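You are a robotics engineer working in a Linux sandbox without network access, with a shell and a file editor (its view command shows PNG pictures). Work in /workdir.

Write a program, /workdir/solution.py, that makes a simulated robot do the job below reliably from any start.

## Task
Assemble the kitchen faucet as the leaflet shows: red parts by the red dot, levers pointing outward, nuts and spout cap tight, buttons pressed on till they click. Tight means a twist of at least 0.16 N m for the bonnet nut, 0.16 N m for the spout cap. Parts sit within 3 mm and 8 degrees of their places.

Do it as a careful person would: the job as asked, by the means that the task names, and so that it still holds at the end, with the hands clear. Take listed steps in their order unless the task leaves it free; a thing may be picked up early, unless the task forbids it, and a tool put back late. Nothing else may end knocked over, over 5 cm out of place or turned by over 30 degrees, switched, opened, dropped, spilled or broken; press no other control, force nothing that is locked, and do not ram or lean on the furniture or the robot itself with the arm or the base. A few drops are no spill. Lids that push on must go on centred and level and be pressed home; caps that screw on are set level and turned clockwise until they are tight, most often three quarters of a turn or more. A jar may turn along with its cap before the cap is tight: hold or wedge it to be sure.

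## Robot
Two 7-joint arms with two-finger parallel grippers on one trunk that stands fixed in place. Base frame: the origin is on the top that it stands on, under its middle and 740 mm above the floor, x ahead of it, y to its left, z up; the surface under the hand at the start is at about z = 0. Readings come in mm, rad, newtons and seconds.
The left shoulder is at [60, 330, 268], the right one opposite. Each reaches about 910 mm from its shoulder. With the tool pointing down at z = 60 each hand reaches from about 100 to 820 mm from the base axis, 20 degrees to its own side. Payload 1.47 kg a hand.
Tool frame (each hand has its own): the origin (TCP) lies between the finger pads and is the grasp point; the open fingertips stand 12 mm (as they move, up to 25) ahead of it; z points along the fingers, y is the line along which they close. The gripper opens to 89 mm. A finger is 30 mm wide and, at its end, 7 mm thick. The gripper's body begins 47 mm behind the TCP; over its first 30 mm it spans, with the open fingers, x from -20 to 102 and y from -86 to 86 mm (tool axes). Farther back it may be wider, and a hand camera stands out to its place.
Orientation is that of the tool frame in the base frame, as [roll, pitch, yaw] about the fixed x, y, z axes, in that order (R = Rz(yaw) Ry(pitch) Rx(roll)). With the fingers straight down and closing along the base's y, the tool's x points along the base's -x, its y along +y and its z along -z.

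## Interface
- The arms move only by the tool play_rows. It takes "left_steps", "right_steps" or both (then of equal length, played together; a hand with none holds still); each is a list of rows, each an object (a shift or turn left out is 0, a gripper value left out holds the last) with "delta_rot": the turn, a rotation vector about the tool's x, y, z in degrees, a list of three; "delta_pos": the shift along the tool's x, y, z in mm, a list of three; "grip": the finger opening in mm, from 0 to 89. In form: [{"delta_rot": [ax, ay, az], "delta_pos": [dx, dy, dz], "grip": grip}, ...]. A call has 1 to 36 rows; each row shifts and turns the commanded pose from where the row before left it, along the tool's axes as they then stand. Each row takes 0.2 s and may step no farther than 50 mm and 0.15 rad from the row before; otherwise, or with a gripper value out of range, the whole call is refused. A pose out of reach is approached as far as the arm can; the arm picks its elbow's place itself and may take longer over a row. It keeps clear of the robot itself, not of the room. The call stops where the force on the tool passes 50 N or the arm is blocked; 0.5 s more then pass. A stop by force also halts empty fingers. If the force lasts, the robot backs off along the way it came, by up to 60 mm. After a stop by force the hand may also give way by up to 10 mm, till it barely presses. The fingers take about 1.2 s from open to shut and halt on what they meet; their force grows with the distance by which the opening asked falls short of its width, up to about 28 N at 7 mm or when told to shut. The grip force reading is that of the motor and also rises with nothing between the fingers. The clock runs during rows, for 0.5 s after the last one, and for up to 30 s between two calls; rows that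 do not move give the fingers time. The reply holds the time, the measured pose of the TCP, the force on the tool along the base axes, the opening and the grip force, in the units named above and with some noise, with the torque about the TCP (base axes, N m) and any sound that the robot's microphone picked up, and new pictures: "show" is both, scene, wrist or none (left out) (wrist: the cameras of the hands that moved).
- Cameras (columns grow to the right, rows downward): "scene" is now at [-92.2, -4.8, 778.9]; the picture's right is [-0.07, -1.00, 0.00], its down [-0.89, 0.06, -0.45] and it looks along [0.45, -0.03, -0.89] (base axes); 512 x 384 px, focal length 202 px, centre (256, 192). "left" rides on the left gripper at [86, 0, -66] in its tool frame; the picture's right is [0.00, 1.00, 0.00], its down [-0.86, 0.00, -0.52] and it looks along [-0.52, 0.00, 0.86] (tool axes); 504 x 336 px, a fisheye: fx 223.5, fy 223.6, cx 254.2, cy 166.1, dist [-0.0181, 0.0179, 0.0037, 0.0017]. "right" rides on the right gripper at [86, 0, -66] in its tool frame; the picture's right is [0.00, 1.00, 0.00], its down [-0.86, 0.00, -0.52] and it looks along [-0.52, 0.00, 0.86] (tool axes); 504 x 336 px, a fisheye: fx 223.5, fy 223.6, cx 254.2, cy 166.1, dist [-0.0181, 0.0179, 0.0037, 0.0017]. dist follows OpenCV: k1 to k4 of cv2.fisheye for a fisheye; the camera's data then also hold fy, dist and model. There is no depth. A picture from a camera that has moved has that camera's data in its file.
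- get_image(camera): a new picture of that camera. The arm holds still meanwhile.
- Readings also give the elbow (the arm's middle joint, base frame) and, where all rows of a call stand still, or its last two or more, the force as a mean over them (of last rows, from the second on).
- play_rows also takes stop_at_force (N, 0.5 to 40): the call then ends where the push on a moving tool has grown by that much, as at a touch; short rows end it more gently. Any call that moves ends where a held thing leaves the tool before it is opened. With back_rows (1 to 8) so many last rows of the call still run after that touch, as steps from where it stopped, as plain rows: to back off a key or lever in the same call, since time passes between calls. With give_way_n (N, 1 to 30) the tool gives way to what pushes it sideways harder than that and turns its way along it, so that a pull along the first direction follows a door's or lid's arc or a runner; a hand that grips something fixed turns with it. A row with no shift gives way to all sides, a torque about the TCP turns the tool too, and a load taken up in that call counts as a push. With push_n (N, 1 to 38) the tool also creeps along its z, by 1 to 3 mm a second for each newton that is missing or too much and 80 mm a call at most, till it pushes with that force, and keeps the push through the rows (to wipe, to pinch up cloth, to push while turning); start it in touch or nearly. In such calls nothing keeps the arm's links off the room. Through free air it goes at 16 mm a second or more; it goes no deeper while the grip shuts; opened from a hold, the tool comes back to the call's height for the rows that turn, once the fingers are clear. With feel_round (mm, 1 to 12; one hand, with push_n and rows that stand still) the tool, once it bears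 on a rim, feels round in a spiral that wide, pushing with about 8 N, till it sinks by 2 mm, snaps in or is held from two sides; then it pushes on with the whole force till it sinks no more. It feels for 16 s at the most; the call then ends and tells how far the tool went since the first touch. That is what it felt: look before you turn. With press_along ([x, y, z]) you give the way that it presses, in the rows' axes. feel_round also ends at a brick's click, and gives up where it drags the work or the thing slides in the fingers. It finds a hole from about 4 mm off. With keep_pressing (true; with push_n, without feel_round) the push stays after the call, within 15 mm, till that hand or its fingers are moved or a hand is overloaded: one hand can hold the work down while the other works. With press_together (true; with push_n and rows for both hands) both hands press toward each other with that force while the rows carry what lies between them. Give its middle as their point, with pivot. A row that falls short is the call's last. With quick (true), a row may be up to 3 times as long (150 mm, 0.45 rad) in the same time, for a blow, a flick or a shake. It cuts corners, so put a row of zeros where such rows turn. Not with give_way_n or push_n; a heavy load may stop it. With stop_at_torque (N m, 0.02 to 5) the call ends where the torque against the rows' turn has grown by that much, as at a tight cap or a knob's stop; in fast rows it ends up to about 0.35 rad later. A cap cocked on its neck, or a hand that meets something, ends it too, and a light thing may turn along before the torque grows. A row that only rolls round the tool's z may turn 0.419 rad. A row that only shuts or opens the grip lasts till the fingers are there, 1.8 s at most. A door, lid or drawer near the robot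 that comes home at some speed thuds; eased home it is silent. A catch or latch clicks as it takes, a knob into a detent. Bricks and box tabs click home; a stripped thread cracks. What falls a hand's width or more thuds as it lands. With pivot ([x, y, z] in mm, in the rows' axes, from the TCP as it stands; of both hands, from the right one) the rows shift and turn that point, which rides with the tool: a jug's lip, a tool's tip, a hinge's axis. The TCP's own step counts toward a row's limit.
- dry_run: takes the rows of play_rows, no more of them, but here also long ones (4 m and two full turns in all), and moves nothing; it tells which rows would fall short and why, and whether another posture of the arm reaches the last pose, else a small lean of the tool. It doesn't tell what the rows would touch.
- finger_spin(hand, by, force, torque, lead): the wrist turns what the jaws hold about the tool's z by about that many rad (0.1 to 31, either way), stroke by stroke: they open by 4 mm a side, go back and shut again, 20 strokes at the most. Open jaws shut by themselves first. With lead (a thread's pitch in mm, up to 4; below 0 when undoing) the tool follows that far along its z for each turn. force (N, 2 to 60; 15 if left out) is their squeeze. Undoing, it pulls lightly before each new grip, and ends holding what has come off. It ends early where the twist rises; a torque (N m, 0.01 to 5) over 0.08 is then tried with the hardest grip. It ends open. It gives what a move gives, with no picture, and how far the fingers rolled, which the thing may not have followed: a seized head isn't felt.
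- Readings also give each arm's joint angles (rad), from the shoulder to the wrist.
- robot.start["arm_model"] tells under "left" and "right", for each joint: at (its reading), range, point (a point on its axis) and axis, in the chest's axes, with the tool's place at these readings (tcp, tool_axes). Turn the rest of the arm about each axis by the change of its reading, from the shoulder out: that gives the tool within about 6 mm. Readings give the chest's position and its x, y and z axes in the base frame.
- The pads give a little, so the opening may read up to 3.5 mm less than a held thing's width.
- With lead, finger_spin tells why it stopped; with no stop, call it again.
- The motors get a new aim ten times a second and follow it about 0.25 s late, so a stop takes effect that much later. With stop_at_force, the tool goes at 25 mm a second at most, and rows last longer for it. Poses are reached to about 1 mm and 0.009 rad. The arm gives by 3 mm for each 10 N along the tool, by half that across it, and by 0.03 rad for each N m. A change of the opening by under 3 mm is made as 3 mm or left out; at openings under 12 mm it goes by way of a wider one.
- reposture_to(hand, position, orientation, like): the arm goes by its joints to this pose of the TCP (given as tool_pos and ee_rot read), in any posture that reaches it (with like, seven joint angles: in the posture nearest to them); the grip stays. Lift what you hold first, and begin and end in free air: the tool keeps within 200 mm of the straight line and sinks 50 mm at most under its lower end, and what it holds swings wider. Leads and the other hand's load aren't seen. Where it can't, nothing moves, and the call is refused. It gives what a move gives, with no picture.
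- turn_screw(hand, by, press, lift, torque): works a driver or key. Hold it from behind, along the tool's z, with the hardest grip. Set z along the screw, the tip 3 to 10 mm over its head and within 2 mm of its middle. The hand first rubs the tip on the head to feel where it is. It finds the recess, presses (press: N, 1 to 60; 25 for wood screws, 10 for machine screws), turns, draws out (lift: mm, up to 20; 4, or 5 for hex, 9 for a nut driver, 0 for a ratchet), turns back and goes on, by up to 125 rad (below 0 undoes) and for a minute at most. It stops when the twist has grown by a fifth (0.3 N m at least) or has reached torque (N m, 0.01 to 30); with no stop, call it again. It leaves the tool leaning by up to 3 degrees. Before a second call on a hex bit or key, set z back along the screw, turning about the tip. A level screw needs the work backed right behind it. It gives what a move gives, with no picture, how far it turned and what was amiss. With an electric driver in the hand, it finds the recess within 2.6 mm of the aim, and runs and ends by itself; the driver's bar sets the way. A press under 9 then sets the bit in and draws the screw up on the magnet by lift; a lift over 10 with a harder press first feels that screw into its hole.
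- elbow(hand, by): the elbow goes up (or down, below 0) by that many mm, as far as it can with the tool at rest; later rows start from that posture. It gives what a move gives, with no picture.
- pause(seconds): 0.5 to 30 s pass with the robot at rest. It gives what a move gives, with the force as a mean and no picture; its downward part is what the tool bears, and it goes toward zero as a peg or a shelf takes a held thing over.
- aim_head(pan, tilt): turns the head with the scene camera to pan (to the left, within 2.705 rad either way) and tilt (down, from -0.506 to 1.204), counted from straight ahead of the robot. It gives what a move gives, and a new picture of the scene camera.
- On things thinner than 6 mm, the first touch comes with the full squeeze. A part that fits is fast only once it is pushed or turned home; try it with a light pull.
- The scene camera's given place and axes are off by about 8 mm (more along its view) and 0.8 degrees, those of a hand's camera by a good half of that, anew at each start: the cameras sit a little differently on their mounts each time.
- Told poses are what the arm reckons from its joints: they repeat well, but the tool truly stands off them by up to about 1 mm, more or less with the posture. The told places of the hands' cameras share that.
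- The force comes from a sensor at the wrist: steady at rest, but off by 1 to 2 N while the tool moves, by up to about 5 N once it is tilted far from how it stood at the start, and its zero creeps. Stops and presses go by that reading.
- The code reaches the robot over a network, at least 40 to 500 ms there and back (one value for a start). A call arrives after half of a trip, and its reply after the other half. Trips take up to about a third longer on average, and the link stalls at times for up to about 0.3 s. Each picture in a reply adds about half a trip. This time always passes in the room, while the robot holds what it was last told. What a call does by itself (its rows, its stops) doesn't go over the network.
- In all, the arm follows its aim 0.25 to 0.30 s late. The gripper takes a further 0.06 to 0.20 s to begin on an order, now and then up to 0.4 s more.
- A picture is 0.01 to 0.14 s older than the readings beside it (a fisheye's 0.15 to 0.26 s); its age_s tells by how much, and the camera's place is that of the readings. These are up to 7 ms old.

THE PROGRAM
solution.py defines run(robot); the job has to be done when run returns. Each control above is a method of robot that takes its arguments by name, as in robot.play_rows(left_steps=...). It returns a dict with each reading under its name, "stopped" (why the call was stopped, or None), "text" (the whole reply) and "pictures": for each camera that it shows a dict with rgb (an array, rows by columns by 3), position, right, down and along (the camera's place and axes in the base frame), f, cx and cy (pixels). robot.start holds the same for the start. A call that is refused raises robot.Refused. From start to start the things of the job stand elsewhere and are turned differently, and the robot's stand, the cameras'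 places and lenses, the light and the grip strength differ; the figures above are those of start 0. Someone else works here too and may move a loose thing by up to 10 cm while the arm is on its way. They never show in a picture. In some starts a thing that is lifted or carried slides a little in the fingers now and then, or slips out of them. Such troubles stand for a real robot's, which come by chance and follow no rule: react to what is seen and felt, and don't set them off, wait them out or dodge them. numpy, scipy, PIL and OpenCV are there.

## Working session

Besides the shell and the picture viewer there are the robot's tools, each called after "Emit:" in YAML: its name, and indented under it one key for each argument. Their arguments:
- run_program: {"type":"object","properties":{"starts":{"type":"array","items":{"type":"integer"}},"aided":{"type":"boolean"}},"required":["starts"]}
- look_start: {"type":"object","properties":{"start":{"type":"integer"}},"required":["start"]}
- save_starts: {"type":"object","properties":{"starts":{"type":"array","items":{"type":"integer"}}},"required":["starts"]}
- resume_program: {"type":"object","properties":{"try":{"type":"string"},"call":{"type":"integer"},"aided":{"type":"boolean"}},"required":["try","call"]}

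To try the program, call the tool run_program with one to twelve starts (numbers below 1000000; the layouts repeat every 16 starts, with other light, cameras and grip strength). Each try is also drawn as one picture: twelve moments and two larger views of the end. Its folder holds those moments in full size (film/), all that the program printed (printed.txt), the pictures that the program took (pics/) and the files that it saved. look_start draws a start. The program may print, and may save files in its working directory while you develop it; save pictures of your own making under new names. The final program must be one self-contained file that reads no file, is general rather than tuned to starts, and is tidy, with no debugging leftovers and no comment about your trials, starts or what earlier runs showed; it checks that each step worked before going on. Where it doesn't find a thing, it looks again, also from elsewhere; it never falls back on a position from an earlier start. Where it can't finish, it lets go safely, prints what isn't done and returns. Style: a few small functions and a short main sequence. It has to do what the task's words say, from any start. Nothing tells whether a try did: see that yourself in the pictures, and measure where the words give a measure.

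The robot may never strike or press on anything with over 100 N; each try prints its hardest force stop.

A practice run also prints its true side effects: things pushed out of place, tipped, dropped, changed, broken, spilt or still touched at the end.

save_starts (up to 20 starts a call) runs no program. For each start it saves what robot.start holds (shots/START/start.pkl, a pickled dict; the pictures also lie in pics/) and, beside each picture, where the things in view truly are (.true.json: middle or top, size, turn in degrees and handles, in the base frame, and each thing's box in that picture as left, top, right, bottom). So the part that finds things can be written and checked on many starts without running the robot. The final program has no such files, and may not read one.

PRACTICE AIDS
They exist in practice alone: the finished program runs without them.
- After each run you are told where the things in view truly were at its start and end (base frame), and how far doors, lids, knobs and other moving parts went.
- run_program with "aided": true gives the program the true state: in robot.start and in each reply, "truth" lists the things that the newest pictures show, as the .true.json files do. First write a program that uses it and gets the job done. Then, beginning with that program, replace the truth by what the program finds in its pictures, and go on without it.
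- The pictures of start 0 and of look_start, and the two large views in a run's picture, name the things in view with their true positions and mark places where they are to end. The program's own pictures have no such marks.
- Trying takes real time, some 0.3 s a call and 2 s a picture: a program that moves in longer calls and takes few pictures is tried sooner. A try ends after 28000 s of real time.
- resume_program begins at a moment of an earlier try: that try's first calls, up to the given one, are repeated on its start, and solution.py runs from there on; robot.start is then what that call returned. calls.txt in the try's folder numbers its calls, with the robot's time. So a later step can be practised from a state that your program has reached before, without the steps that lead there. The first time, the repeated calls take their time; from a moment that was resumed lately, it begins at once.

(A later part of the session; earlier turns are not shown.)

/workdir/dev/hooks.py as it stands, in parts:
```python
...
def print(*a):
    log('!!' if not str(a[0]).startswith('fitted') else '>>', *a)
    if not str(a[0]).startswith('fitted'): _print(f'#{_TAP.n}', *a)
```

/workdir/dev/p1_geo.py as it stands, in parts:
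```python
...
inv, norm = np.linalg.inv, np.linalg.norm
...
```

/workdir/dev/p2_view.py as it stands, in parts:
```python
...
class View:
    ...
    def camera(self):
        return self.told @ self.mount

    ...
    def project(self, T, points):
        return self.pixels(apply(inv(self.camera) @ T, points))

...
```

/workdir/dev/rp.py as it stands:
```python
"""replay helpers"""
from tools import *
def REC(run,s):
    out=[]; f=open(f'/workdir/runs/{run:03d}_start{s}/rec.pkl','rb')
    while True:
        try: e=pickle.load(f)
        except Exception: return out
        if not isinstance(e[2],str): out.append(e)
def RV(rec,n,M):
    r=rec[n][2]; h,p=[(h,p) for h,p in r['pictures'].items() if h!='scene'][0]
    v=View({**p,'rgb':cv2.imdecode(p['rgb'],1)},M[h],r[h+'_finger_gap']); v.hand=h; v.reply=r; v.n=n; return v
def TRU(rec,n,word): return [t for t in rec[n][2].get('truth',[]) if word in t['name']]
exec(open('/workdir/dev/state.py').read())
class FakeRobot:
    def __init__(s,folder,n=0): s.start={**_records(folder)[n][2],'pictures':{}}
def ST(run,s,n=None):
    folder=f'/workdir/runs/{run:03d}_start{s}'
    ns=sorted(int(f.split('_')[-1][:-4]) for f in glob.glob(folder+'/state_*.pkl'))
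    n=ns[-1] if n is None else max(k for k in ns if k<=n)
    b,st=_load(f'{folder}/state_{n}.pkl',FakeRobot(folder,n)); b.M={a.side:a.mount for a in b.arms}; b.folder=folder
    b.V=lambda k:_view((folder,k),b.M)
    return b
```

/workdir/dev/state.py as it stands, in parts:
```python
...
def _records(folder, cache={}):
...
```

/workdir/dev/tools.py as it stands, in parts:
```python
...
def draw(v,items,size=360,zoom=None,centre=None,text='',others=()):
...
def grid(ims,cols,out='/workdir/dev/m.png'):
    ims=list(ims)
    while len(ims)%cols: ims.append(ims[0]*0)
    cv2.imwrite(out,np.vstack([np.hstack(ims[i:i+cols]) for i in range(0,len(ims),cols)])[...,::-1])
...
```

```bash
cd /workdir/dev; grep -v -E "^#|^   #" ../runs/024_start11/log.txt | cut -c1-220 | head -120
```

```text
  = find_faucet [5.7s] [401.  -49.2   0.    0.    0.   -0. ]
  = find_fixtures [6.3s] [array([ 577.5, -126. ,   -0. ]), array([421.2, 241.1,   0.1]), array([ 451. , -309.2,   -0. ])]
  = study_faucet [2.2s] [400.7 -49.6   0.    0.    0.   -0. ] red 1 mounts [array([ 4.3, -0.2,  4.2, -0.3,  0. ,  0.4]), array([ 1.7,  3.9,  3.1,  0. , -0.6,  0.4])]
  = search [107.3s] spout (-20, -720) (720, 720) views 22
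      37 [0.38, 0.96] spout at [ 446.5 -431.9   26.4] yaw 112 lean 80 truth [443.0, -435.0, 22.0] yaw -132.0 tilt 79 err [3.5 3.1 4.4]
      28 [0.36, 0.98] spout at [ 446.3 -431.8   21.5] yaw 117 lean 95 truth [443.0, -435.0, 22.0] yaw -132.0 tilt 79 err [ 3.3  3.2 -0.5]
      28 [0.35, 0.96] spout at [ 447.  -431.9   19.9] yaw 117 lean 97 truth [443.0, -435.0, 22.0] yaw -132.0 tilt 79 err [ 4.   3.1 -2.1]
      9 [0.29, 0.94] spout at [ 441.7 -426.1   29.9] yaw -67 lean 85 truth [443.0, -435.0, 22.0] yaw -132.0 tilt 79 err [-1.3  8.9  7.9]
  = search [27.1s] spout [ 286.5 -591.9] [ 606.5 -271.9] views 4
      46 [0.42, 0.96] spout at [ 446.2 -432.6   29.3] yaw 113 lean 79 truth [443.0, -435.0, 22.0] yaw -132.0 tilt 79 err [3.2 2.4 7.3]
      37 [0.38, 0.89] spout at [ 449.5 -431.2   29.7] yaw 110 lean 80 truth [443.0, -435.0, 22.0] yaw -132.0 tilt 79 err [6.5 3.8 7.7]
      36 [0.39, 0.98] spout at [ 446.1 -433.1   19.2] yaw 115 lean 91 truth [443.0, -435.0, 22.0] yaw -132.0 tilt 79 err [ 3.1  1.9 -2.8]
      33 [0.37, 0.97] spout at [ 444.7 -432.5   17.5] yaw 116 lean 91 truth [443.0, -435.0, 22.0] yaw -132.0 tilt 79 err [ 1.7  2.5 -4.5]
  = find_parts [176.6s] missing []
      ring at [259.9 378.8   4.6] yaw 0 lean 0 truth [259.0, 378.0, 5.0] yaw -118.0 tilt 0 err [ 0.9  0.8 -0.4]
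      diverter at [497.9  20.4  13.5] yaw 0 lean 0 truth [498.0, 20.0, 14.0] yaw 136.0 tilt 0 err [-0.1  0.4 -0.5]
      red button at [ 144.8 -228.1    6.5] yaw -0 lean 0 truth [144.0, -229.0, 6.0] yaw -49.0 tilt 0 err [0.8 0.9 0.5]
      blue button at [300.7 -24.2   6.5] yaw -0 lean 0 truth [300.0, -25.0, 6.0] yaw 59.0 tilt 0 err [0.7 0.8 0.5]
      lever at [ 279.5 -279.7    7.7] yaw -94 lean 0 truth [279.0, -281.0, 8.0] yaw -94.0 tilt 0 err [ 0.5  1.3 -0.3]
      lever at [217.6 -82.1   7.7] yaw -101 lean 0 truth [216.0, -83.0, 8.0] yaw -101.0 tilt 0 err [ 1.6  0.9 -0.3]
      nut at [137.1  92.4   7.6] yaw 13 lean 0 truth [135.0, 92.0, 8.0] yaw 135.0 tilt 0 err [ 2.1  0.4 -0.4]
      nut at [240.3 186.2   7.6] yaw -1 lean 0 truth [239.0, 186.0, 8.0] yaw 179.0 tilt 0 err [ 1.3  0.2 -0.4]
      bell at [277.7  57.6  20. ] yaw 0 lean 0 truth [277.0, 57.0, 20.0] yaw 13.0 tilt 0 err [ 0.7  0.6 -0. ]
      bell at [189.5 268.7  20. ] yaw -0 lean 0 truth [189.0, 268.0, 20.0] yaw -112.0 tilt 0 err [ 0.5  0.7 -0. ]
      cap at [ 346.1 -285.    16. ] yaw -0 lean 0 truth [345.0, -286.0, 16.0] yaw 168.0 tilt 0 err [ 1.1  1.  -0. ]
      red cartridge at [297.2 -74.5  30. ] yaw 1 lean 0 truth [296.0, -75.0, 30.0] yaw 113.0 tilt 0 err [1.2 0.5 0. ]
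      blue cartridge at [523.4 288.9  30. ] yaw 145 lean 0 truth [523.0, 288.0, 30.0] yaw -135.0 tilt 0 err [0.4 0.9 0. ]
      spout at [ 446.2 -432.6   29.3] yaw 113 lean 79 truth [443.0, -435.0, 22.0] yaw -132.0 tilt 79 err [3.2 2.4 7.3]
======== FIT red cartridge after call 87
  = obstacle [0.1s] None
  = approach [0.2s] left square True handle 0 open 25.8 polar [-59.6 468.9  62.6   0.    0.  150.3] part in tool [ 0.  -0.  62.6] lean 0
  = sight [0.2s] red cartridge at [297.2 -74.6  30. ] yaw 20 lean 0 truth [296.0, -75.0, 30.0] yaw 113.0 tilt 0 err [1.2 0.4 0. ] merit 0.54
  = approach [0.1s] left square True handle 0 open 25.8 polar [-59.6 469.   62.6   0.    0.  169.7] part in tool [ 0.  -0.  62.6] lean 0
  = sight [0.2s] red cartridge at [297.1 -74.6  30. ] yaw 32 lean 0 truth [296.0, -75.0, 30.0] yaw 113.0 tilt 0 err [1.1 0.4 0. ] merit 0.56
  = approach [0.1s] left square True handle 0 open 25.8 polar [-59.6 468.9  62.6  -0.    0.  182.1] part in tool [ 0.  -0.  62.6] lean 0
  = sight [0.2s] red cartridge at [297.1 -74.9  30. ] yaw 32 lean 0 truth [296.0, -75.0, 30.0] yaw 113.0 tilt 0 err [1.1 0.1 0. ] merit 0.64
  = check_hold [0.1s] held [ 0.2  0.  62.1] lean 0.0 moved [-0.   0.2  0.   0.  -0.  -0. ] merit 0.49 red cartridge at [296.9 -74.7  74.9] yaw 31 lean 0 truth [296.0, -75.0, 75.0] yaw 123.0 tilt 1 err [ 0.9  0.3 -0.1]
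  = check_hold [0.1s] held [-3.1  0.  67.5] lean 1.4 moved [ 0.   3.3 -5.4 -1.4  0.  -0. ] merit 0.46 red cartridge at [400.2  57.  127.9] yaw 0 lean 1 truth [400.0, 52.0, 133.0] yaw 92.0 tilt 1 err [ 0.2  5.  -5.1]
  = check_hold [0.1s] held [-3.  -0.  67.5] lean 1.5 moved [ 0.  -0.2  0.  -0.1  0.  -0. ] merit 0.46 red cartridge at [400.7  52.5 130.7] yaw -0 lean 0 truth [400.0, 48.0, 136.0] yaw 91.0 tilt 1 err [ 0.7  4.5 -5.3]
  = aim [0.3s] goal [400.8  47.7 129.8] part [400.8  52.4  62.4]
  = lower [0.0s] True above goal [ 0.5  5.  -4.7]
  = inspect [0.2s] off seat [ 0.4  0.1 -0.7  0.   0.   0. ] merit 0.50 red cartridge at [401.2  52.4  92.1] yaw -0 lean 0 truth [400.0, 52.0, 93.0] yaw 90.0 tilt 0 err [ 1.2  0.4 -0.9]
  = fit [1.7s] 
>> fitted: red cartridge
======== FIT blue cartridge after call 119
  = obstacle [0.1s] None
  = approach [0.1s] left square True handle 0 open 25.8 polar [ -5.1 465.2  62.6   0.    0.  149.6] part in tool [ 0.   0.  62.6] lean 0
  = sight [0.2s] blue cartridge at [523.2 288.7  30. ] yaw 145 lean 0 truth [523.0, 288.0, 30.0] yaw -135.0 tilt 0 err [0.2 0.7 0. ] merit 0.60
  = check_hold [0.1s] held [-1.1  0.  63.1] lean 0.1 moved [ 0.5  0.   0.   0.  -0.1 -0. ] merit 0.50 blue cartridge at [522.2 288.4  74.7] yaw 145 lean 0 truth [522.0, 288.0, 75.0] yaw -123.0 tilt 0 err [ 0.2  0.4 -0.3]
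!! no way to bring the blue cartridge to its seat
  = put_down [0.1s] blue cartridge at [543.1 244.3  30. ] yaw 170 lean 0 truth [542.0, 244.0, 30.0] yaw -99.0 tilt 0 err [1.1 0.3 0. ] foot 0.0 polar [-10.1 491.4  63.1   0.1  -0.4 179.9]
======== FIT blue cartridge after call 140
  = search [22.0s] blue cartridge [383.1  84.3] [703.1 404.3] views 4
      83 [0.63, 0.66] blue cartridge at [543.4 244.3  30. ] yaw 176 lean 0 truth [542.0, 244.0, 30.0] yaw -99.0 tilt 0 err [ 1.4  0.3 -0. ]
      81 [0.62, 0.6] blue cartridge at [543.4 244.3  30. ] yaw 169 lean 0 truth [542.0, 244.0, 30.0] yaw -99.0 tilt 0 err [1.4 0.3 0. ]
      4 [0.27, 0.16] blue cartridge at [543.5 244.1  28.4] yaw 153 lean 179 truth [542.0, 244.0, 30.0] yaw -99.0 tilt 0 err [ 1.5  0.1 -1.6]
      3 [0.26, 0.3] blue cartridge at [545.5 245.5  28.4] yaw 120 lean 33 truth [542.0, 244.0, 30.0] yaw -99.0 tilt 0 err [ 3.5  1.5 -1.6]
  = obstacle [0.1s] None
  = approach [0.1s] left square True handle 0 open 25.8 polar [-10.1 490.9  62.6  -0.    0.  186.5] part in tool [ 0.   0.  62.6] lean 0
  = sight [0.2s] blue cartridge at [543.3 244.2  30. ] yaw 177 lean 0 truth [542.0, 244.0, 30.0] yaw -99.0 tilt 0 err [ 1.3  0.2 -0. ] merit 0.65
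  = check_hold [0.1s] held [-0.7 -0.  63.1] lean 0.2 moved [ 0.6 -0.  -0.   0.  -0.2 -0. ] merit 0.57 blue cartridge at [542.8 243.9  74.9] yaw 177 lean 0 truth [542.0, 244.0, 75.0] yaw -92.0 tilt 0 err [ 0.8 -0.1 -0.1]
!! no way to bring the blue cartridge to its seat
  = put_down [0.1s] blue cartridge at [543.  244.7  30.1] yaw 170 lean 0 truth [542.0, 244.0, 30.0] yaw -99.0 tilt 1 err [1.  0.7 0.1] foot 0.0 polar [-10.  490.8  63.2  -0.1  -0.4 180. ]
======== FIT blue cartridge after call 172
  = search [23.6s] blue cartridge [383.   84.7] [703.  404.7] views 4
      83 [0.63, 0.63] blue cartridge at [543.3 244.6  30. ] yaw 161 lean 0 truth [543.0, 244.0, 30.0] yaw -99.0 tilt 0 err [ 0.3  0.6 -0. ]
      82 [0.63, 0.65] blue cartridge at [543.3 244.7  30. ] yaw 169 lean 0 truth [543.0, 244.0, 30.0] yaw -99.0 tilt 0 err [0.3 0.7 0. ]
      5 [0.28, 0.22] blue cartridge at [543.1 244.7  28.6] yaw 148 lean 179 truth [543.0, 244.0, 30.0] yaw -99.0 tilt 0 err [ 0.1  0.7 -1.4]
      1 [0.25, 0.2] blue cartridge at [543.4 244.8  29.4] yaw 141 lean 180 truth [543.0, 244.0, 30.0] yaw -99.0 tilt 0 err [ 0.4  0.8 -0.6]
  = obstacle [0.1s] None
  = approach [0.2s] left square True handle 0 open 25.8 polar [-10.  490.8  62.6  -0.    0.  261.3] part in tool [ 0.  -0.  62.6] lean 0
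  = sight [0.2s] blue cartridge at [543.4 244.5  30. ] yaw 163 lean 0 truth [543.0, 244.0, 30.0] yaw -99.0 tilt 0 err [ 0.4  0.5 -0. ] merit 0.62
  = check_hold [0.1s] held [-0.7 -0.  63.2] lean 0.2 moved [ 0.  -0.3 -0.   0.2 -0.   0. ] merit 0.63 blue cartridge at [542.9 244.6  74.5] yaw 163 lean 0 truth [542.0, 244.0, 74.0] yaw -109.0 tilt 1 err [0.9 0.6 0.5]
!! no way to bring the blue cartridge to its seat
  = put_down [0.1s] blue cartridge at [543.4 245.4  29.8] yaw 80 lean 0 truth [543.0, 245.0, 30.0] yaw 169.0 tilt 0 err [ 0.4  0.4 -0.2] foot -0.2 polar [ -9.9 491.3  63.   -0.1  -0.1 180.3]
======== FIT blue cartridge after call 204
  = search [23.4s] blue cartridge [383.4  85.4] [703.4 405.4] views 4
      80 [0.61, 0.61] blue cartridge at [543.4 245.4  30. ] yaw 169 lean 0 truth [543.0, 245.0, 30.0] yaw 169.0 tilt 0 err [0.4 0.4 0. ]
      80 [0.61, 0.61] blue cartridge at [543.4 245.4  30. ] yaw 169 lean 0 truth [543.0, 245.0, 30.0] yaw 169.0 tilt 0 err [0.4 0.4 0. ]
      3 [0.27, 0.13] blue cartridge at [542.9 245.2  28.3] yaw 153 lean 179 truth [543.0, 245.0, 30.0] yaw 169.0 tilt 0 err [-0.1  0.2 -1.7]
      3 [0.26, 0.14] blue cartridge at [542.9 245.5  28.8] yaw 135 lean 176 truth [543.0, 245.0, 30.0] yaw 169.0 tilt 0 err [-0.1  0.5 -1.2]
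  = find_fixtures [6.4s] [array([576.8, -73.8,   0. ]), array([420.8, 240.6,  -0.1]), array([ 450.6, -308.9,   -0. ])]
  = find_parts [3.9s] missing []
      ring at [259.9 378.8   4.6] yaw 0 lean 0 truth [259.0, 378.0, 5.0] yaw -118.0 tilt 0 err [ 0.9  0.8 -0.4]
      diverter at [497.9  20.4  13.5] yaw 0 lean 0 truth [498.0, 20.0, 14.0] yaw 136.0 tilt 0 err [-0.1  0.4 -0.5]
      red button at [ 144.8 -228.1    6.5] yaw -0 lean 0 truth [144.0, -229.0, 6.0] yaw -49.0 tilt 0 err [0.8 0.9 0.5]
      blue button at [300.7 -24.2   6.5] yaw -0 lean 0 truth [300.0, -25.0, 6.0] yaw 59.0 tilt 0 err [0.7 0.8 0.5]
      lever at [ 279.5 -279.7    7.7] yaw -94 lean 0 truth [279.0, -281.0, 8.0] yaw -94.0 tilt 0 err [ 0.5  1.3 -0.3]
      lever at [217.6 -82.1   7.7] yaw -101 lean 0 truth [216.0, -83.0, 8.0] yaw -101.0 tilt 0 err [ 1.6  0.9 -0.3]
      nut at [137.1  92.4   7.6] yaw 13 lean 0 truth [135.0, 92.0, 8.0] yaw 135.0 tilt 0 err [ 2.1  0.4 -0.4]
      nut at [240.3 186.2   7.6] yaw -1 lean 0 truth [239.0, 186.0, 8.0] yaw 179.0 tilt 0 err [ 1.3  0.2 -0.4]
      bell at [277.7  57.6  20. ] yaw 0 lean 0 truth [277.0, 57.0, 20.0] yaw 13.0 tilt 0 err [ 0.7  0.6 -0. ]
      bell at [189.5 268.7  20. ] yaw -0 lean 0 truth [189.0, 268.0, 20.0] yaw -112.0 tilt 0 err [ 0.5  0.7 -0. ]
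      cap at [ 346.1 -285.    16. ] yaw -0 lean 0 truth [345.0, -286.0, 16.0] yaw 168.0 tilt 0 err [ 1.1  1.  -0. ]
      spout at [ 446.2 -432.6   29.3] yaw 113 lean 79 truth [443.0, -435.0, 22.0] yaw -132.0 tilt 79 err [3.2 2.4 7.3]
      blue cartridge at [543.4 245.6  30. ] yaw 104 lean 0 truth [543.0, 245.0, 30.0] yaw 169.0 tilt 0 err [0.4 0.6 0. ]
  = obstacle [0.1s] None
  = approach [0.2s] left square True handle 0 open 25.8 polar [ -9.9 490.7  62.6  -0.    0.  203.8] part in tool [ 0.  -0.  62.6] lean 0
  = sight [0.2s] blue cartridge at [542.9 245.1  30. ] yaw 84 lean 0 truth [543.0, 245.0, 30.0] yaw 169.0 tilt 0 err [-0.1  0.1 -0. ] merit 0.62
  = approach [0.2s] left square True handle 0 open 25.8 polar [-10.  490.3  62.6   0.    0.   93.6] part in tool [ 0.   0.  62.6] lean 0
  = sight [0.2s] blue cartridge at [543.2 245.4  30. ] yaw 85 lean 0 truth [543.0, 245.0, 30.0] yaw 169.0 tilt 0 err [ 0.2  0.4 -0. ] merit 0.54
  = check_hold [0.1s] held [-0.3 -0.  62.4] lean 0.2 moved [ 0.5 -0.   0.  -0.  -0.2  0. ] merit 0.48 blue cartridge at [542.8 245.6  75. ] yaw 85 lean 0 truth [542.0, 246.0, 75.0] yaw 176.0 tilt 0 err [ 0.8 -0.4  0. ]
  = check_hold [0.1s] held [-0.6 -0.  62.4] lean 0.2 moved [ 0.3 -0.   0.   0.  -0.  -0. ] merit 0.52 blue cartridge at [ 401.1 -152.2  130.9] yaw -180 lean 0 truth [401.0, -152.0, 131.0] yaw -89.0 tilt 0 err [ 0.1 -0.2 
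  = aim [0.2s] goal [ 401.1 -152.1  125.3] part [ 400.6 -152.1   62.9]
  = lower [0.0s] True above goal [-0.1  0.1  0.9]
  = inspect [0.2s] off seat [-0.4 -0.1  0.1  0.   0.   0. ] merit 0.52 blue cartridge at [ 400.2 -151.7   92.9] yaw -0 lean 0 truth [400.0, -152.0, 93.0] yaw -89.0 tilt 0 err [ 0.2  0.3 -0.1]
  = fit [35.7s] 
>> fitted: blue cartridge
======== FIT nut after call 284
  = obstacle [0.1s] None
  = approach [0.1s] left square True handle 0 open 52.1 polar [-38.6 230.6  27.2  -0.    0.  188. ] part in tool [ 0.  -0.  27.2] lean 0
  = sight [0.1s] nut at [239.8 185.6   7.6] yaw -2 lean 0 truth [239.0, 186.0, 8.0] yaw 179.0 tilt 0 err [ 0.8 -0.4 -0.4] merit 0.75
  = check_hold [0.1s] held [-0.8 -0.  27.3] lean 0.1 moved [-0.4  0.2  0.   0.1  0.1  0. ] merit 0.80 nut at [239.  186.5  52.4] yaw -2 lean 0 truth [238.0, 186.0, 53.0] yaw 177.0 tilt 0 err [ 1.   0.5 -0.6]
  = check_hold [0.1s] held [-0.8  0.  27.3] lean 0.2 moved [ 0.  -0.  -0.   0.   0.1  0. ] merit 0.70 nut at [401.4  52.8 143.2] yaw 120 lean 0 truth [401.0, 53.0, 143.0] yaw -60.0 tilt 0 err [ 0.4 -0.2  0.2]
  = check_hold [0.1s] held [-0.8  0.  27.3] lean 0.2 moved [-0.  -0.  -0.   0.   0.1  0. ] merit 0.69 nut at [401.5  50.9 143. ] yaw 120 lean 0 truth [401.0, 51.0, 143.0] yaw -60.0 tilt 0 err [ 0.5 -0.1  0. ]
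  = check_hold [0.1s] held [-0.8  0.  27.3] lean 0.3 moved [-0.  0. -0.  0.  0.  0.] merit 0.67 nut at [400.5  50.9 143.9] yaw 120 lean 0 truth [400.0, 51.0, 144.0] yaw -60.0 tilt 0 err [ 0.5 -0.1 -0.1]
  = check_hold [0.1s] held [-0.8  0.  27.3] lean 0.3 moved [ 0.  0. -0.  0.  0. -0.] merit 0.69 nut at [401.4  51.8 143.5] yaw 120 lean 0 truth [401.0, 52.0, 144.0] yaw -60.0 tilt 0 err [ 0.4 -0.2 -0.5]
  = aim [0.6s] goal [400.9  51.9 106.8] part [400.9  51.2  79.4]
  = lower [0.0s] True above goal [ 0.1  1.3 -0.2]
  = press [0.0s] height -0.0
```

```bash
cd /workdir/dev; L=../runs/024_start11/log.txt; awk '/FIT blue cartridge after call 119/,/put_down/' $L | grep -E "dry" | cut -c1-250 | head -5; echo; awk '/FIT spout/,0' $L | grep -E "^!!|^====|= approach|= put_down|= check_hold|= sight|= obstacle" | cut -c1-200 | head -70
```

```text
   #130 dry l travel>route>reaches: 'left hand would fall short: row 16, 17 (row 16: joint 1 at its end (1 is at the shoulder); short by 11.0 mm and 0.017 rad; another posture of the arm reaches the last pose)'
   #131 dry l travel>route>reaches: 'left hand would fall short: row 17, 18 (row 17: joint 1 at its end (1 is at the shoulder); short by 14.0 mm and 0.0 rad; another posture of the arm reaches the last pose)'
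   #132 dry l travel>route>reaches: 'left hand would fall short: row 17, 18 (row 17: joint 1 at its end (1 is at the shoulder); short by 14.0 mm and 0.017 rad; another posture of the arm reaches the last pose)'
   #133 dry l travel>route>reaches: 'left hand would fall short: row 21, 22 (row 21: joint 1 at its end (1 is at the shoulder); short by 21.0 mm and 0.105 rad; another posture of the arm reaches the last pose)'
   #134 dry l travel>route>reaches: 'left hand would fall short: row 22, 23 (row 22: joint 1 at its end (1 is at the shoulder); short by 23.0 mm and 0.105 rad; another posture of the arm reaches the last pose)'

======== FIT spout after call 553
  = obstacle [7.3s] lever at [217.6 -82.1   7.7] yaw -101 lean 0 truth [216.0, -83.0, 8.0] yaw -101.0 tilt 0 err [ 1.6  0.9 -0.3]
  = approach [0.2s] right square True handle 0 open 44 polar [ 59.2 318.1  27.2  -0.    0.  214.6] part in tool [ 0.  -0.  27.2] lean 0
  = sight [0.1s] lever at [217.3 -81.7   7.7] yaw -101 lean 0 truth [216.0, -83.0, 8.0] yaw -101.0 tilt 0 err [ 1.3  1.3 -0.3] merit 0.78
  = check_hold [0.1s] held [-0.1  0.  27.6] lean 0.0 moved [ 0.3  0.1  0.   0.  -0.  -0.1] merit 0.66 lever at [216.7 -81.8  52.4] yaw -101 lean 1 truth [216.0, -83.0, 53.0] yaw -101.0 tilt 0 err [ 0.
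  = put_down [0.1s] lever at [ 301.2 -470.7    7.5] yaw 120 lean 0 truth [300.0, -471.0, 8.0] yaw 121.0 tilt 0 err [ 1.2  0.3 -0.5] foot -0.1 polar [-32.7 301.9  27.6  -0.1  -0.3 167.6]
======== FIT spout after call 570
  = obstacle [5.5s] blue button at [300.7 -24.2   6.5] yaw -0 lean 0 truth [300.0, -25.0, 6.0] yaw 59.0 tilt 0 err [0.7 0.8 0.5]
  = approach [0.2s] right square True handle 0 open 39 polar [ 51.8 389.2  27.3   0.    0.  143.2] part in tool [ 0.  -0.  27.3] lean 0
  = sight [0.1s] blue button at [300.3 -24.2   6.5] yaw -0 lean 0 truth [300.0, -25.0, 6.0] yaw 59.0 tilt 0 err [0.3 0.8 0.5] merit 0.76
  = check_hold [0.1s] held [-0.1 -0.  27.4] lean 0.0 moved [-0.1 -0.  -0.   0.  -0.  -0. ] merit 0.51 blue button at [299.7 -24.1  51.5] yaw -0 lean 0 truth [300.0, -25.0, 51.0] yaw 59.0 tilt 0 err [-
  = put_down [0.1s] blue button at [270.4  33.2   6.7] yaw 150 lean 0 truth [270.0, 33.0, 6.0] yaw -151.0 tilt 0 err [0.4 0.2 0.7] foot 0.2 polar [ 59.9 419.8  27.6   0.1   0.1 285.1]
======== FIT spout after call 596
  = obstacle [2.1s] None
  = approach [2.0s] right square False handle 2 open 35.8 polar [-13.4 358.6  48.7  21.8 -30.7 142.5] part in tool [108.8  -5.4  65.4] lean 42
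  = sight [0.3s] spout at [ 447.1 -432.6   27.2] yaw 112 lean 80 truth [443.0, -435.0, 22.0] yaw -132.0 tilt 79 err [4.1 2.4 5.2] merit 0.37
  = check_hold [0.1s] held [92.5 -5.4 89.7] lean 40.0 moved [ 15.1  20.5 -15.5   2.7  -6.3  -5.7] merit 0.23 spout at [ 434.6 -427.    53.9] yaw 118 lean 78 truth [438.0, -423.0, 47.0] yaw -151.0 tilt
!! the spout has slipped out
======== FIT spout after call 621
  = obstacle [2.8s] None
  = approach [2.7s] right square False handle 2 open 26.8 polar [-14.  352.9  38.2  10.3 -23.9 163.2] part in tool [110.   -7.4  62.1] lean 69
  = sight [0.2s] spout at [ 442.5 -430.8   21.1] yaw 127 lean 93 truth [441.0, -432.0, 22.0] yaw 61.0 tilt 93 err [ 1.5  1.2 -0.9] merit 0.55
  = check_hold [0.1s] held [109.5  -7.4  70.5] lean 66.7 moved [-1.1  8.4 -3.   2.3 -1.4 -4.9] merit 0.47 spout at [ 434.  -430.5   63.5] yaw 129 lean 91 truth [430.0, -430.0, 64.0] yaw 69.0 tilt 93 e
  = put_down [0.3s] spout at [ 434.1 -430.3   61.8] yaw 129 lean 91 truth [430.0, -430.0, 62.0] yaw 69.0 tilt 93 err [ 4.1 -0.3 -0.2] foot 33.7 polar [-14.4 341.7  79.8  12.8 -23.6 163.9]
======== FIT spout after call 672
  = obstacle [2.8s] None
  = approach [2.5s] right square False handle 2 open 35.8 polar [-13.3 348.5  40.6  29.9 -11.9 163.5] part in tool [116.6  -6.7  29.1] lean 63
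  = sight [0.3s] spout at [ 434.4 -418.3   21.3] yaw 123 lean 88 truth [433.0, -419.0, 22.0] yaw -122.0 tilt 84 err [ 1.4  0.7 -0.7] merit 0.51
  = approach [1.6s] right square False handle 2 open 35.8 polar [-13.8 346.7  37.8  40.2 -14.3 162. ] part in tool [116.6  -5.4  28.7] lean 50
  = sight [0.3s] spout at [ 434.9 -418.1   21.2] yaw 123 lean 84 truth [433.0, -419.0, 22.0] yaw -122.0 tilt 84 err [ 1.9  0.9 -0.8] merit 0.59
  = check_hold [0.1s] held [117.3  -5.4  27.9] lean 50.3 moved [-0.3 -0.1  0.  -0.   0.1  0.1] merit 0.45 spout at [ 427.5 -427.4   60.5] yaw 124 lean 84 truth [427.0, -427.0, 59.0] yaw 170.0 tilt 88 
  = put_down [0.5s] spout at [ 428.  -427.7   56.1] yaw 124 lean 84 truth [427.0, -427.0, 55.0] yaw 169.0 tilt 88 err [ 1.  -0.7  1.1] foot 34.4 polar [-15.5 343.2  74.2  37.1  -9.6 164.5]
======== FIT spout after call 736
  = obstacle [2.9s] None
  = approach [2.8s] right square False handle 1 open 35.8 polar [-13.  411.7  41.5  -1.5   8.2 199.1] part in tool [54.5 -7.7 12.1] lean 94
  = sight [0.4s] spout at [ 431.7 -426.4   20.1] yaw 162 lean 92 truth [430.0, -427.0, 22.0] yaw 95.0 tilt 93 err [ 1.7  0.6 -1.9] merit 0.44
  = check_hold [0.2s] held [53.4 -7.7 14.8] lean 96.6 moved [ 1.6  2.4  0.8 -2.4  0.   5.2] merit 0.32 spout at [ 435.  -426.8   54.3] yaw 162 lean 95 truth [435.0, -428.0, 66.0] yaw 95.0 tilt 93 err 
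  = put_down [0.3s] spout at [ 434.4 -427.1   10. ] yaw 162 lean 95 truth [434.0, -428.0, 22.0] yaw 98.0 tilt 93 err [  0.4   0.9 -12. ] foot -12.7 polar [-13.1 415.9  42.7  -1.2   8.8 200.4]
======== FIT spout after call 787
  = obstacle [2.9s] None
  = approach [2.9s] right square False handle 1 open 26.8 polar [-14.2 415.1  44.9  19.3   6.  203.2] part in tool [55.6 -7.4 27.3] lean 76
  = sight [0.3s] spout at [ 436.  -427.4   20.4] yaw 163 lean 93 truth [435.0, -428.0, 22.0] yaw 97.0 tilt 93 err [ 1.   0.6 -1.6] merit 0.60
  = check_hold [0.1s] held [50.9 -7.4 33.1] lean 75.6 moved [ 5.4  6.7  0.6  0.8 -0.5 -1.7] merit 0.42 spout at [ 432.3 -432.5   61.5] yaw 164 lean 92 truth [437.0, -434.0, 66.0] yaw 90.0 tilt 92 err 
  = put_down [0.3s] spout at [ 432.2 -432.5   61.7] yaw 164 lean 92 truth [436.0, -434.0, 66.0] yaw 97.0 tilt 92 err [-3.8  1.5 -4.3] foot 38.2 polar [-14.8 417.8  88.7  16.9   6.8 202.9]
======== FIT spout after call 838
  = obstacle [3.2s] None
  = approach [3.1s] right square False handle 1 open 26.8 polar [-11.8 391.2  45.1  -7.  -13.2 195.5] part in tool [72.8 -7.4 35.7] lean 99
  = sight [0.3s] spout at [ 439.5 -415.5   21. ] yaw 158 lean 94 truth [438.0, -416.0, 22.0] yaw 92.0 tilt 93 err [ 1.5  0.5 -1. ] merit 0.47
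  = check_hold [0.2s] held [73.2 -7.6 36.4] lean 99.0 moved [-0.7 -0.1 -0.6 -0.  -0.   0. ] merit 0.37 spout at [ 435.5 -411.2   64.9] yaw 158 lean 94 truth [433.0, -412.0, 66.0] yaw 93.0 tilt 93 err 
  = put_down [0.3s] spout at [ 436.3 -411.8   20.4] yaw 158 lean 94 truth [433.0, -413.0, 22.0] yaw 93.0 tilt 93 err [ 3.3  1.2 -1.6] foot -0.4 polar [-11.5 386.8  45.2  -7.5 -13.6 195.6]
======== FIT spout after call 892
  = obstacle [2.9s] None
  = approach [2.7s] right square False handle 2 open 26.8 polar [-12.3 372.2  44.3  -6.1   3.7 196.7] part in tool [93.8 -7.4  7.8] lean 108
  = sight [0.3s] spout at [ 434.3 -408.6   18.1] yaw 159 lean 100 truth [434.0, -413.0, 22.0] yaw 93.0 tilt 93 err [ 0.3  4.4 -3.9] merit 0.40
  = check_hold [0.1s] held [99.8 -7.4  7.1] lean 106.2 moved [-5.7  0.8 -2.4  1.6  1.  -3.4] merit 0.41 spout at [ 442.  -404.3   68.5] yaw 158 lean 98 truth [436.0, -406.0, 66.0] yaw 108.0 tilt 90 er
  = put_down [0.3s] spout at [ 441.7 -405.3   23.9] yaw 158 lean 98 truth [435.0, -407.0, 22.0] yaw 90.0 tilt 90 err [6.7 1.7 1.9] foot 1.5 polar [-11.4 372.   43.2  -7.5   2.8 194.2]
======== FIT spout after call 946
  = obstacle [2.6s] None
  = approach [2.5s] right square False handle 1 open 35.8 polar [-10.4 396.5  45.9 -11.4  24.2 194. ] part in tool [ 68.8  -7.4 -14.2] lean 115
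  = sight [0.4s] spout at [ 437.2 -406.2   22.1] yaw 159 lean 101 truth [435.0, -407.0, 22.0] yaw 93.0 tilt 93 err [2.2 0.8 0.1] merit 0.34
  = check_hold [0.2s] held [ 68.   -7.4 -11.3] lean 114.0 moved [ 1.2  2.5  1.3  0.8  0.5 -1.8] merit 0.36 spout at [ 446.7 -403.4   64.8] yaw 159 lean 100 truth [446.0, -404.0, 64.0] yaw 100.0 tilt 9
  = put_down [0.3s] spout at [ 447.5 -403.5   22.7] yaw 159 lean 100 truth [447.0, -405.0, 22.0] yaw 94.0 tilt 92 err [0.5 1.5 0.7] foot -1.7 polar [ -9.9 409.8  46.9 -10.   25.5 192.7]
======== FIT spout after call 997
  = obstacle [1.8s] None
  = approach [2.8s] right square False handle 0 open 49.4 polar [-13.7 463.7  39.4  12.3  -1.3 262.7] part in tool [48.7 -0.  27.9] lean 80
  = sight [0.3s] spout at [ 448.4 -403.7   21.5] yaw 159 lean 90 truth [447.0, -405.0, 22.0] yaw 93.0 tilt 93 err [ 1.4  1.3 -0.5] merit 0.43
  = check_hold [0.3s] held [49.2  0.  29.2] lean 82.1 moved [ 0.   0.9 -1.9 -2.1  0.  -0. ] merit 0.39 spout at [ 447.3 -407.    63.6] yaw 159 lean 92 truth [446.0, -409.0, 66.0] yaw 90.0 tilt 93 err 
  = put_down [0.3s] spout at [ 447.7 -406.5   19.3] yaw 159 lean 92 truth [447.0, -408.0, 22.0] yaw 94.0 tilt 93 err [ 0.7  1.5 -2.7] foot -1.1 polar [-14.1 463.7  40.7   9.7  -0.8 262.8]
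!! not done: spout, cap, lever, lever, red button, blue button
!! cpu 742 mem 381 calls 1065
```

```bash
cd /workdir/dev; L=../runs/024_start11/log.txt; awk '/FIT spout after call 621/,/FIT spout after call 672/' $L | grep -E "dry|put_down>" | cut -c1-230 | awk 'NR<4 || NR%8==0' | head; echo; L=../runs/024_start14/log.txt; grep -E "^!!|^====|= approach|= put_down|= sight|= obstacle|= press|before|after \[|= search" $L | awk '/FIT diverter/,0' | cut -c1-175 | head -64
```

```text
   #625 dry r travel>route>reaches: 'right hand would fall short: row 13, 14, 15, 16, 17, 18, 19 (row 13: joint 6, 7 at its end (1 is at the shoulder); short by 4.0 mm and 0.105 rad; another posture of the arm reaches the last pos
   #626 dry r travel>route>reaches: 'right hand would fall short: row 13, 14, 15, 16, 17, 18, 19 (row 13: joint 6, 7 at its end (1 is at the shoulder); short by 4.0 mm and 0.105 rad; another posture of the arm reaches the last pos
   #627 dry r travel>route>reaches: 'right hand would fall short: row 13, 14, 15, 16, 17, 18, 19, 20 (row 13: joint 6, 7 at its end (1 is at the shoulder); short by 3.0 mm and 0.07 rad; another posture of the arm reaches the last 
   #632 dry r travel>route>reaches: 'right hand would fall short: row 13, 14, 15, 16, 17, 18, 19, 20 (row 13: joint 6, 7 at its end (1 is at the shoulder); short by 2.0 mm and 0.052 rad; another posture of the arm reaches the last
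   #641 dry r park>route>reaches: 'right hand would fall short: row 3, 4, 5 (row 3: joint 1 at its end (1 is at the shoulder); short by 33.0 mm and 0.105 rad; another posture of the arm reaches the last pose)'
   #650 dry r park>route>reaches: 'right hand would fall short: row 1, 2, 4, 5, 6 (row 1: joint 1 at its end (1 is at the shoulder); short by 13.0 mm and 0.0 rad; another posture of the arm reaches the last pose)'

======== FIT diverter after call 318
  = obstacle [0.1s] None
  = approach [0.1s] left square True handle 0 open 37 polar [-40.3 317.8  44.6   0.    0.  175.1] part in tool [ 0.   0.  44.6] lean 0
  = sight [0.1s] diverter at [302.3 124.2  13.5] yaw -0 lean 0 truth [302.0, 124.0, 14.0] yaw 23.0 tilt 0 err [ 0.3  0.2 -0.5] merit 0.66
!! the fingers have no proper hold on the diverter
======== FIT diverter after call 327
  = search [31.4s] diverter [142.3 -35.8] [462.3 284.2] views 4
  = obstacle [0.3s] None
  = approach [0.3s] right square False handle 0 open 37 polar [ 67.3 535.2  31.5  35.6 -20.  246. ] part in tool [ 8.9  0.  40.1] lean 40
  = sight [1.5s] diverter at [253.7 179.7   8.6] yaw 41 lean 80 truth [254.0, 179.0, 8.0] yaw 37.0 tilt 78 err [-0.3  0.7  0.6] merit 0.63
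  = put_down [0.2s] diverter at [ 239.5 -115.9   13.4] yaw -10 lean 0 truth [239.0, -117.0, 14.0] yaw -37.0 tilt 2 err [ 0.5  1.1 -0.6] foot -0.1 polar [ 51.8 295.5  37.1 -19.
======== FIT diverter after call 356
  = search [28.6s] diverter [  79.5 -275.9] [399.5  44.1] views 4
  = obstacle [0.1s] None
  = approach [0.2s] right square True handle 0 open 37 polar [ 49.9 278.7  44.6   0.    0.  175.2] part in tool [ 0.  -0.  44.6] lean 0
  = sight [0.1s] diverter at [ 238.6 -116.    13.5] yaw 0 lean 0 truth [239.0, -117.0, 14.0] yaw -37.0 tilt 0 err [-0.4  1.  -0.5] merit 0.70
======== FIT ring after call 392
  = obstacle [0.2s] None
  = approach [0.2s] left square True handle 0 open 61.4 polar [-82.4 225.6  25.8  -0.    0.  187.5] part in tool [ 0.  -0.  25.8] lean 0
  = sight [0.2s] ring at [ 89.4 105.7   4.6] yaw 0 lean 0 truth [89.0, 106.0, 5.0] yaw -21.0 tilt 0 err [ 0.4 -0.3 -0.4] merit 0.83
======== FIT spout after call 415
  = obstacle [11.6s] lever at [334.3  -6.8   7.7] yaw -82 lean 0 truth [334.0, -8.0, 8.0] yaw -82.0 tilt 0 err [ 0.3  1.2 -0.3]
  = approach [4.1s] right square False handle 3 open 86.5 polar [ 51.  416.5  17.6  -0.   -0.  307.8] part in tool [-8.  25.5 17.6] lean 0
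  = sight [0.1s] lever at [333.4  -7.2   7.7] yaw -83 lean 0 truth [334.0, -8.0, 8.0] yaw -82.0 tilt 0 err [-0.6  0.8 -0.3] merit 0.67
!! the fingers have no proper hold on the lever
======== FIT spout after call 428
  = search [54.8s] lever [ 173.4 -167.2] [493.4 152.8] views 4
  = obstacle [0.4s] None
  = approach [0.2s] right square True handle 0 open 58.4 polar [ -5.1 497.8  57.3   0.   -1.1 233.5] part in tool [ 0.  -0.  57.4] lean 0
  = sight [0.4s] spout at [ 502.9 -327.    41. ] yaw 138 lean 0 truth [503.0, -328.0, 43.0] yaw -131.0 tilt 1 err [-0.1  1.  -2. ] merit 0.68
======== FIT cap after call 512
  = obstacle [0.1s] None
  = approach [0.1s] right square True handle 0 open 58 polar [ 22.3 279.9  32.2  -0.    0.  187.4] part in tool [ 0.   0.  32.2] lean 0
  = sight [0.1s] cap at [ 318.5 -224.3   16. ] yaw -0 lean 0 truth [318.0, -225.0, 16.0] yaw -104.0 tilt 0 err [ 0.5  0.7 -0. ] merit 0.70
  = press [0.0s] height -0.4
    before [('swivel spout', [330.0, 2.0, 114.0], -92.0, 0), ('spout cap', [400.0, 0.0, 128.0], 16.0, 0)]
    after [('swivel spout', [330.0, 2.0, 114.0], -92.0, 0), ('spout cap', [400.0, 0.0, 128.0], 16.0, 0)]
======== FIT lever after call 568
  = obstacle [0.1s] None
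  = approach [0.2s] right square True handle 0 open 44 polar [ 68.3 292.4  27.2  -0.    0.  243.7] part in tool [ 0.  -0.  27.2] lean 0
  = sight [0.2s] lever at [145.3 -44.7   7.7] yaw 147 lean 0 truth [145.0, -45.0, 8.0] yaw 147.0 tilt 0 err [ 0.3  0.3 -0.3] merit 0.71
======== FIT lever after call 590
  = search [78.3s] lever (-20, -720) (720, 720) views 14
  = search [70.9s] lever [285.6 147.6] [605.6 467.6] views 4
  = obstacle [0.8s] None
  = approach [0.8s] left square False handle 0 open 44 polar [ -3.2 417.6  40.9  -4.   31.8 182.2] part in tool [-21.6  -0.   32.4] lean 50
  = sight [2.2s] lever at [448.  326.2  25.7] yaw 91 lean 82 truth [401.0, 128.0, 109.0] yaw 89.0 tilt 3 err [ 47.  198.2 -83.3] merit 0.31
  = approach [0.8s] left square False handle 0 open 44 polar [ -4.1 417.2  40.6  -2.2  31.6 184.9] part in tool [-21.6  -0.   32.4] lean 50
  = sight [2.2s] lever at [447.5 322.3  25.6] yaw 89 lean 82 truth [401.0, 128.0, 109.0] yaw 89.0 tilt 3 err [ 46.5 194.3 -83.4] merit 0.34
!! the fingers have no proper hold on the lever
======== FIT lever after call 660
  = search [66.2s] lever [287.5 162.3] [607.5 482.3] views 4
  = obstacle [2.7s] None
  = approach [2.7s] left square False handle 3 open 89 polar [-11.8 335.1  36.3   6.1 -23.9 191.7] part in tool [  4.7 -25.9  17.1] lean 60
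  = sight [2.3s] lever at [391.9 263.8  21.8] yaw -90 lean 82 truth [401.0, 128.0, 109.0] yaw 89.0 tilt 3 err [ -9.1 135.8 -87.2] merit 0.52
!! the fingers have no proper hold on the lever
======== FIT lever after call 681
  = search [73.5s] lever [231.9 103.8] [551.9 423.8] views 4
  = search [85.0s] lever (-20, -720) (720, 720) views 14
  = search [64.9s] lever [ 307.  -179.2] [627.  140.8] views 4
  = obstacle [3.6s] None
!! no way to take the lever
======== FIT lever after call 754
  = search [56.8s] lever [301.9 -52.9] [621.9 267.1] views 4
```

```bash
cd /workdir/dev; L=../runs/024_start14/log.txt; awk '/FIT spout after call 415/,/FIT spout after call 428/' $L | grep -E "^#" | tail -8 | cut -c1-220; awk '/FIT spout after call 428/,/= obstacle/' $L | grep -A4 "= search" | cut -c1-150;  awk '/FIT diverter after call 318/,/FIT diverter after call 327/' $L | grep -E "^#" | tail -5 | cut -c1-200; cat > t35.py <<'E'
from rp import *
b=ST(24,14,428); rec=_records(b.folder); ims=[]
ns=[n for n in range(415,445) if rec[n][2]['pictures']]
print(ns)
for n in ns[:6]:
    v=b.V(n); c=np.array([345,-20,8.]); ims.append(draw(v,[],size=(400,300),zoom=1.6*norm(v.camera[:3,3]-c)/200,centre=v.project(np.eye(4),c[None])[0],text=str(n)))
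grid(ims,3)
E
python3 t35.py
```

```text
#421 t=933 R take>approach>travel 8  p=[322.6  -6.9  88.2] yaw=179 F=[ 0.  -0.6 -0.7] Tz=0.04 g=86.9 
#422 t=934 R take>sight>look 1 {'show': 'wrist'} p=[322.7  -7.1  88.2] yaw=179 F=[-0.1 -0.4 -0.7] Tz=0.04 g=86.9 
#423 t=935 R fit>take>move 1  p=[321.2  -6.2  74.4] yaw=178 F=[-0.6  0.1 -0.1] Tz=0.02 g=86.9 
#424 t=938 R fit>take>move 12 {'stop_at_force': 8} p=[321.8  -8.3  18.5] yaw=178 F=[-0.3 -0.5 -0.4] Tz=0.04 g=86.9 
#425 t=939 R fit>take>move 1 {'stop_at_force': 8} p=[320.7  -6.2  17. ] yaw=178 F=[ 0.1 -0.2 -0.6] Tz=0.04 g=86.9 
#426 t=941 R take>close_on>grip 1  p=[323.2  -1.7  25. ] yaw=178 F=[-0.5 -0.8  0.2] Tz=0.03 g=25.7 stopped in row 1 (right hand): the held thing left the tool; the commanded pose is now the measured one
#427 t=942 R let_go>release>grip 1  p=[323.2  -1.7  25. ] yaw=178 F=[-0.3 -0.2 -0.9] Tz=0.04 g=39.6 
#428 t=944 R persist>let_go>move 5  p=[323.4  -2.5  94.3] yaw=178 F=[ 0.6 -0.1 -0.4] Tz=0.05 g=39.6 
  = search [54.8s] lever [ 173.4 -167.2] [493.4 152.8] views 4
      28 [0.4, 1.0] lever at [ 354.8 -104.3   58.4] yaw 91 lean 101 truth [351.0, -25.0, 8.0] yaw -58.0 tilt 0 err [  3.8 -79.3  50.4]
      28 [0.4, 1.0] lever at [ 355.1 -102.1   60.1] yaw -89 lean 101 truth [351.0, -25.0, 8.0] yaw -58.0 tilt 0 err [  4.1 -77.1  52.1]
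      27 [0.48, 1.0] lever at [340.8  24.1   7.7] yaw 82 lean 0 truth [351.0, -25.0, 8.0] yaw -58.0 tilt 0 err [-10.2  49.1  -0.3]
      26 [0.42, 1.0] lever at [441.6 -47.8  60.1] yaw -88 lean 111 truth [351.0, -25.0, 8.0] yaw -58.0 tilt 0 err [ 90.6 -22.8  52.1]
#323 t=652 L fit>take>move 1  p=[302.3 123.2  82.3] yaw=-45 F=[ 0.9  0.4 -0.4] Tz=-0.02 g=36.7 
#324 t=654 L fit>take>move 8 {'stop_at_force': 8} p=[302.1 123.8  45.2] yaw=-45 F=[ 0.8  0.5 -0.2] Tz=-0.02 g=36.7 
#325 t=656 L take>close_on>grip 1  p=[302.2 123.8  45.2] yaw=-46 F=[ 0.8  0.3 -0.2] Tz=-0.02 g=0.0 
#326 t=657 L let_go>release>grip 1  p=[302.2 123.8  45.2] yaw=-46 F=[ 0.7  0.4 -0.2] Tz=-0.02 g=14.9 
#327 t=659 L persist>let_go>move 4  p=[301.8 123.7  96. ] yaw=-46 F=[ 0.7  0.2 -0.3] Tz=-0.03 g=14.9 Traceback (most recent call last):
  File "/workdir/dev/t35.py", line 2, in <module>
    b=ST(24,14,428); rec=_records(b.folder); ims=[]
                         ^^^^^^^^
NameError: name '_records' is not defined
```

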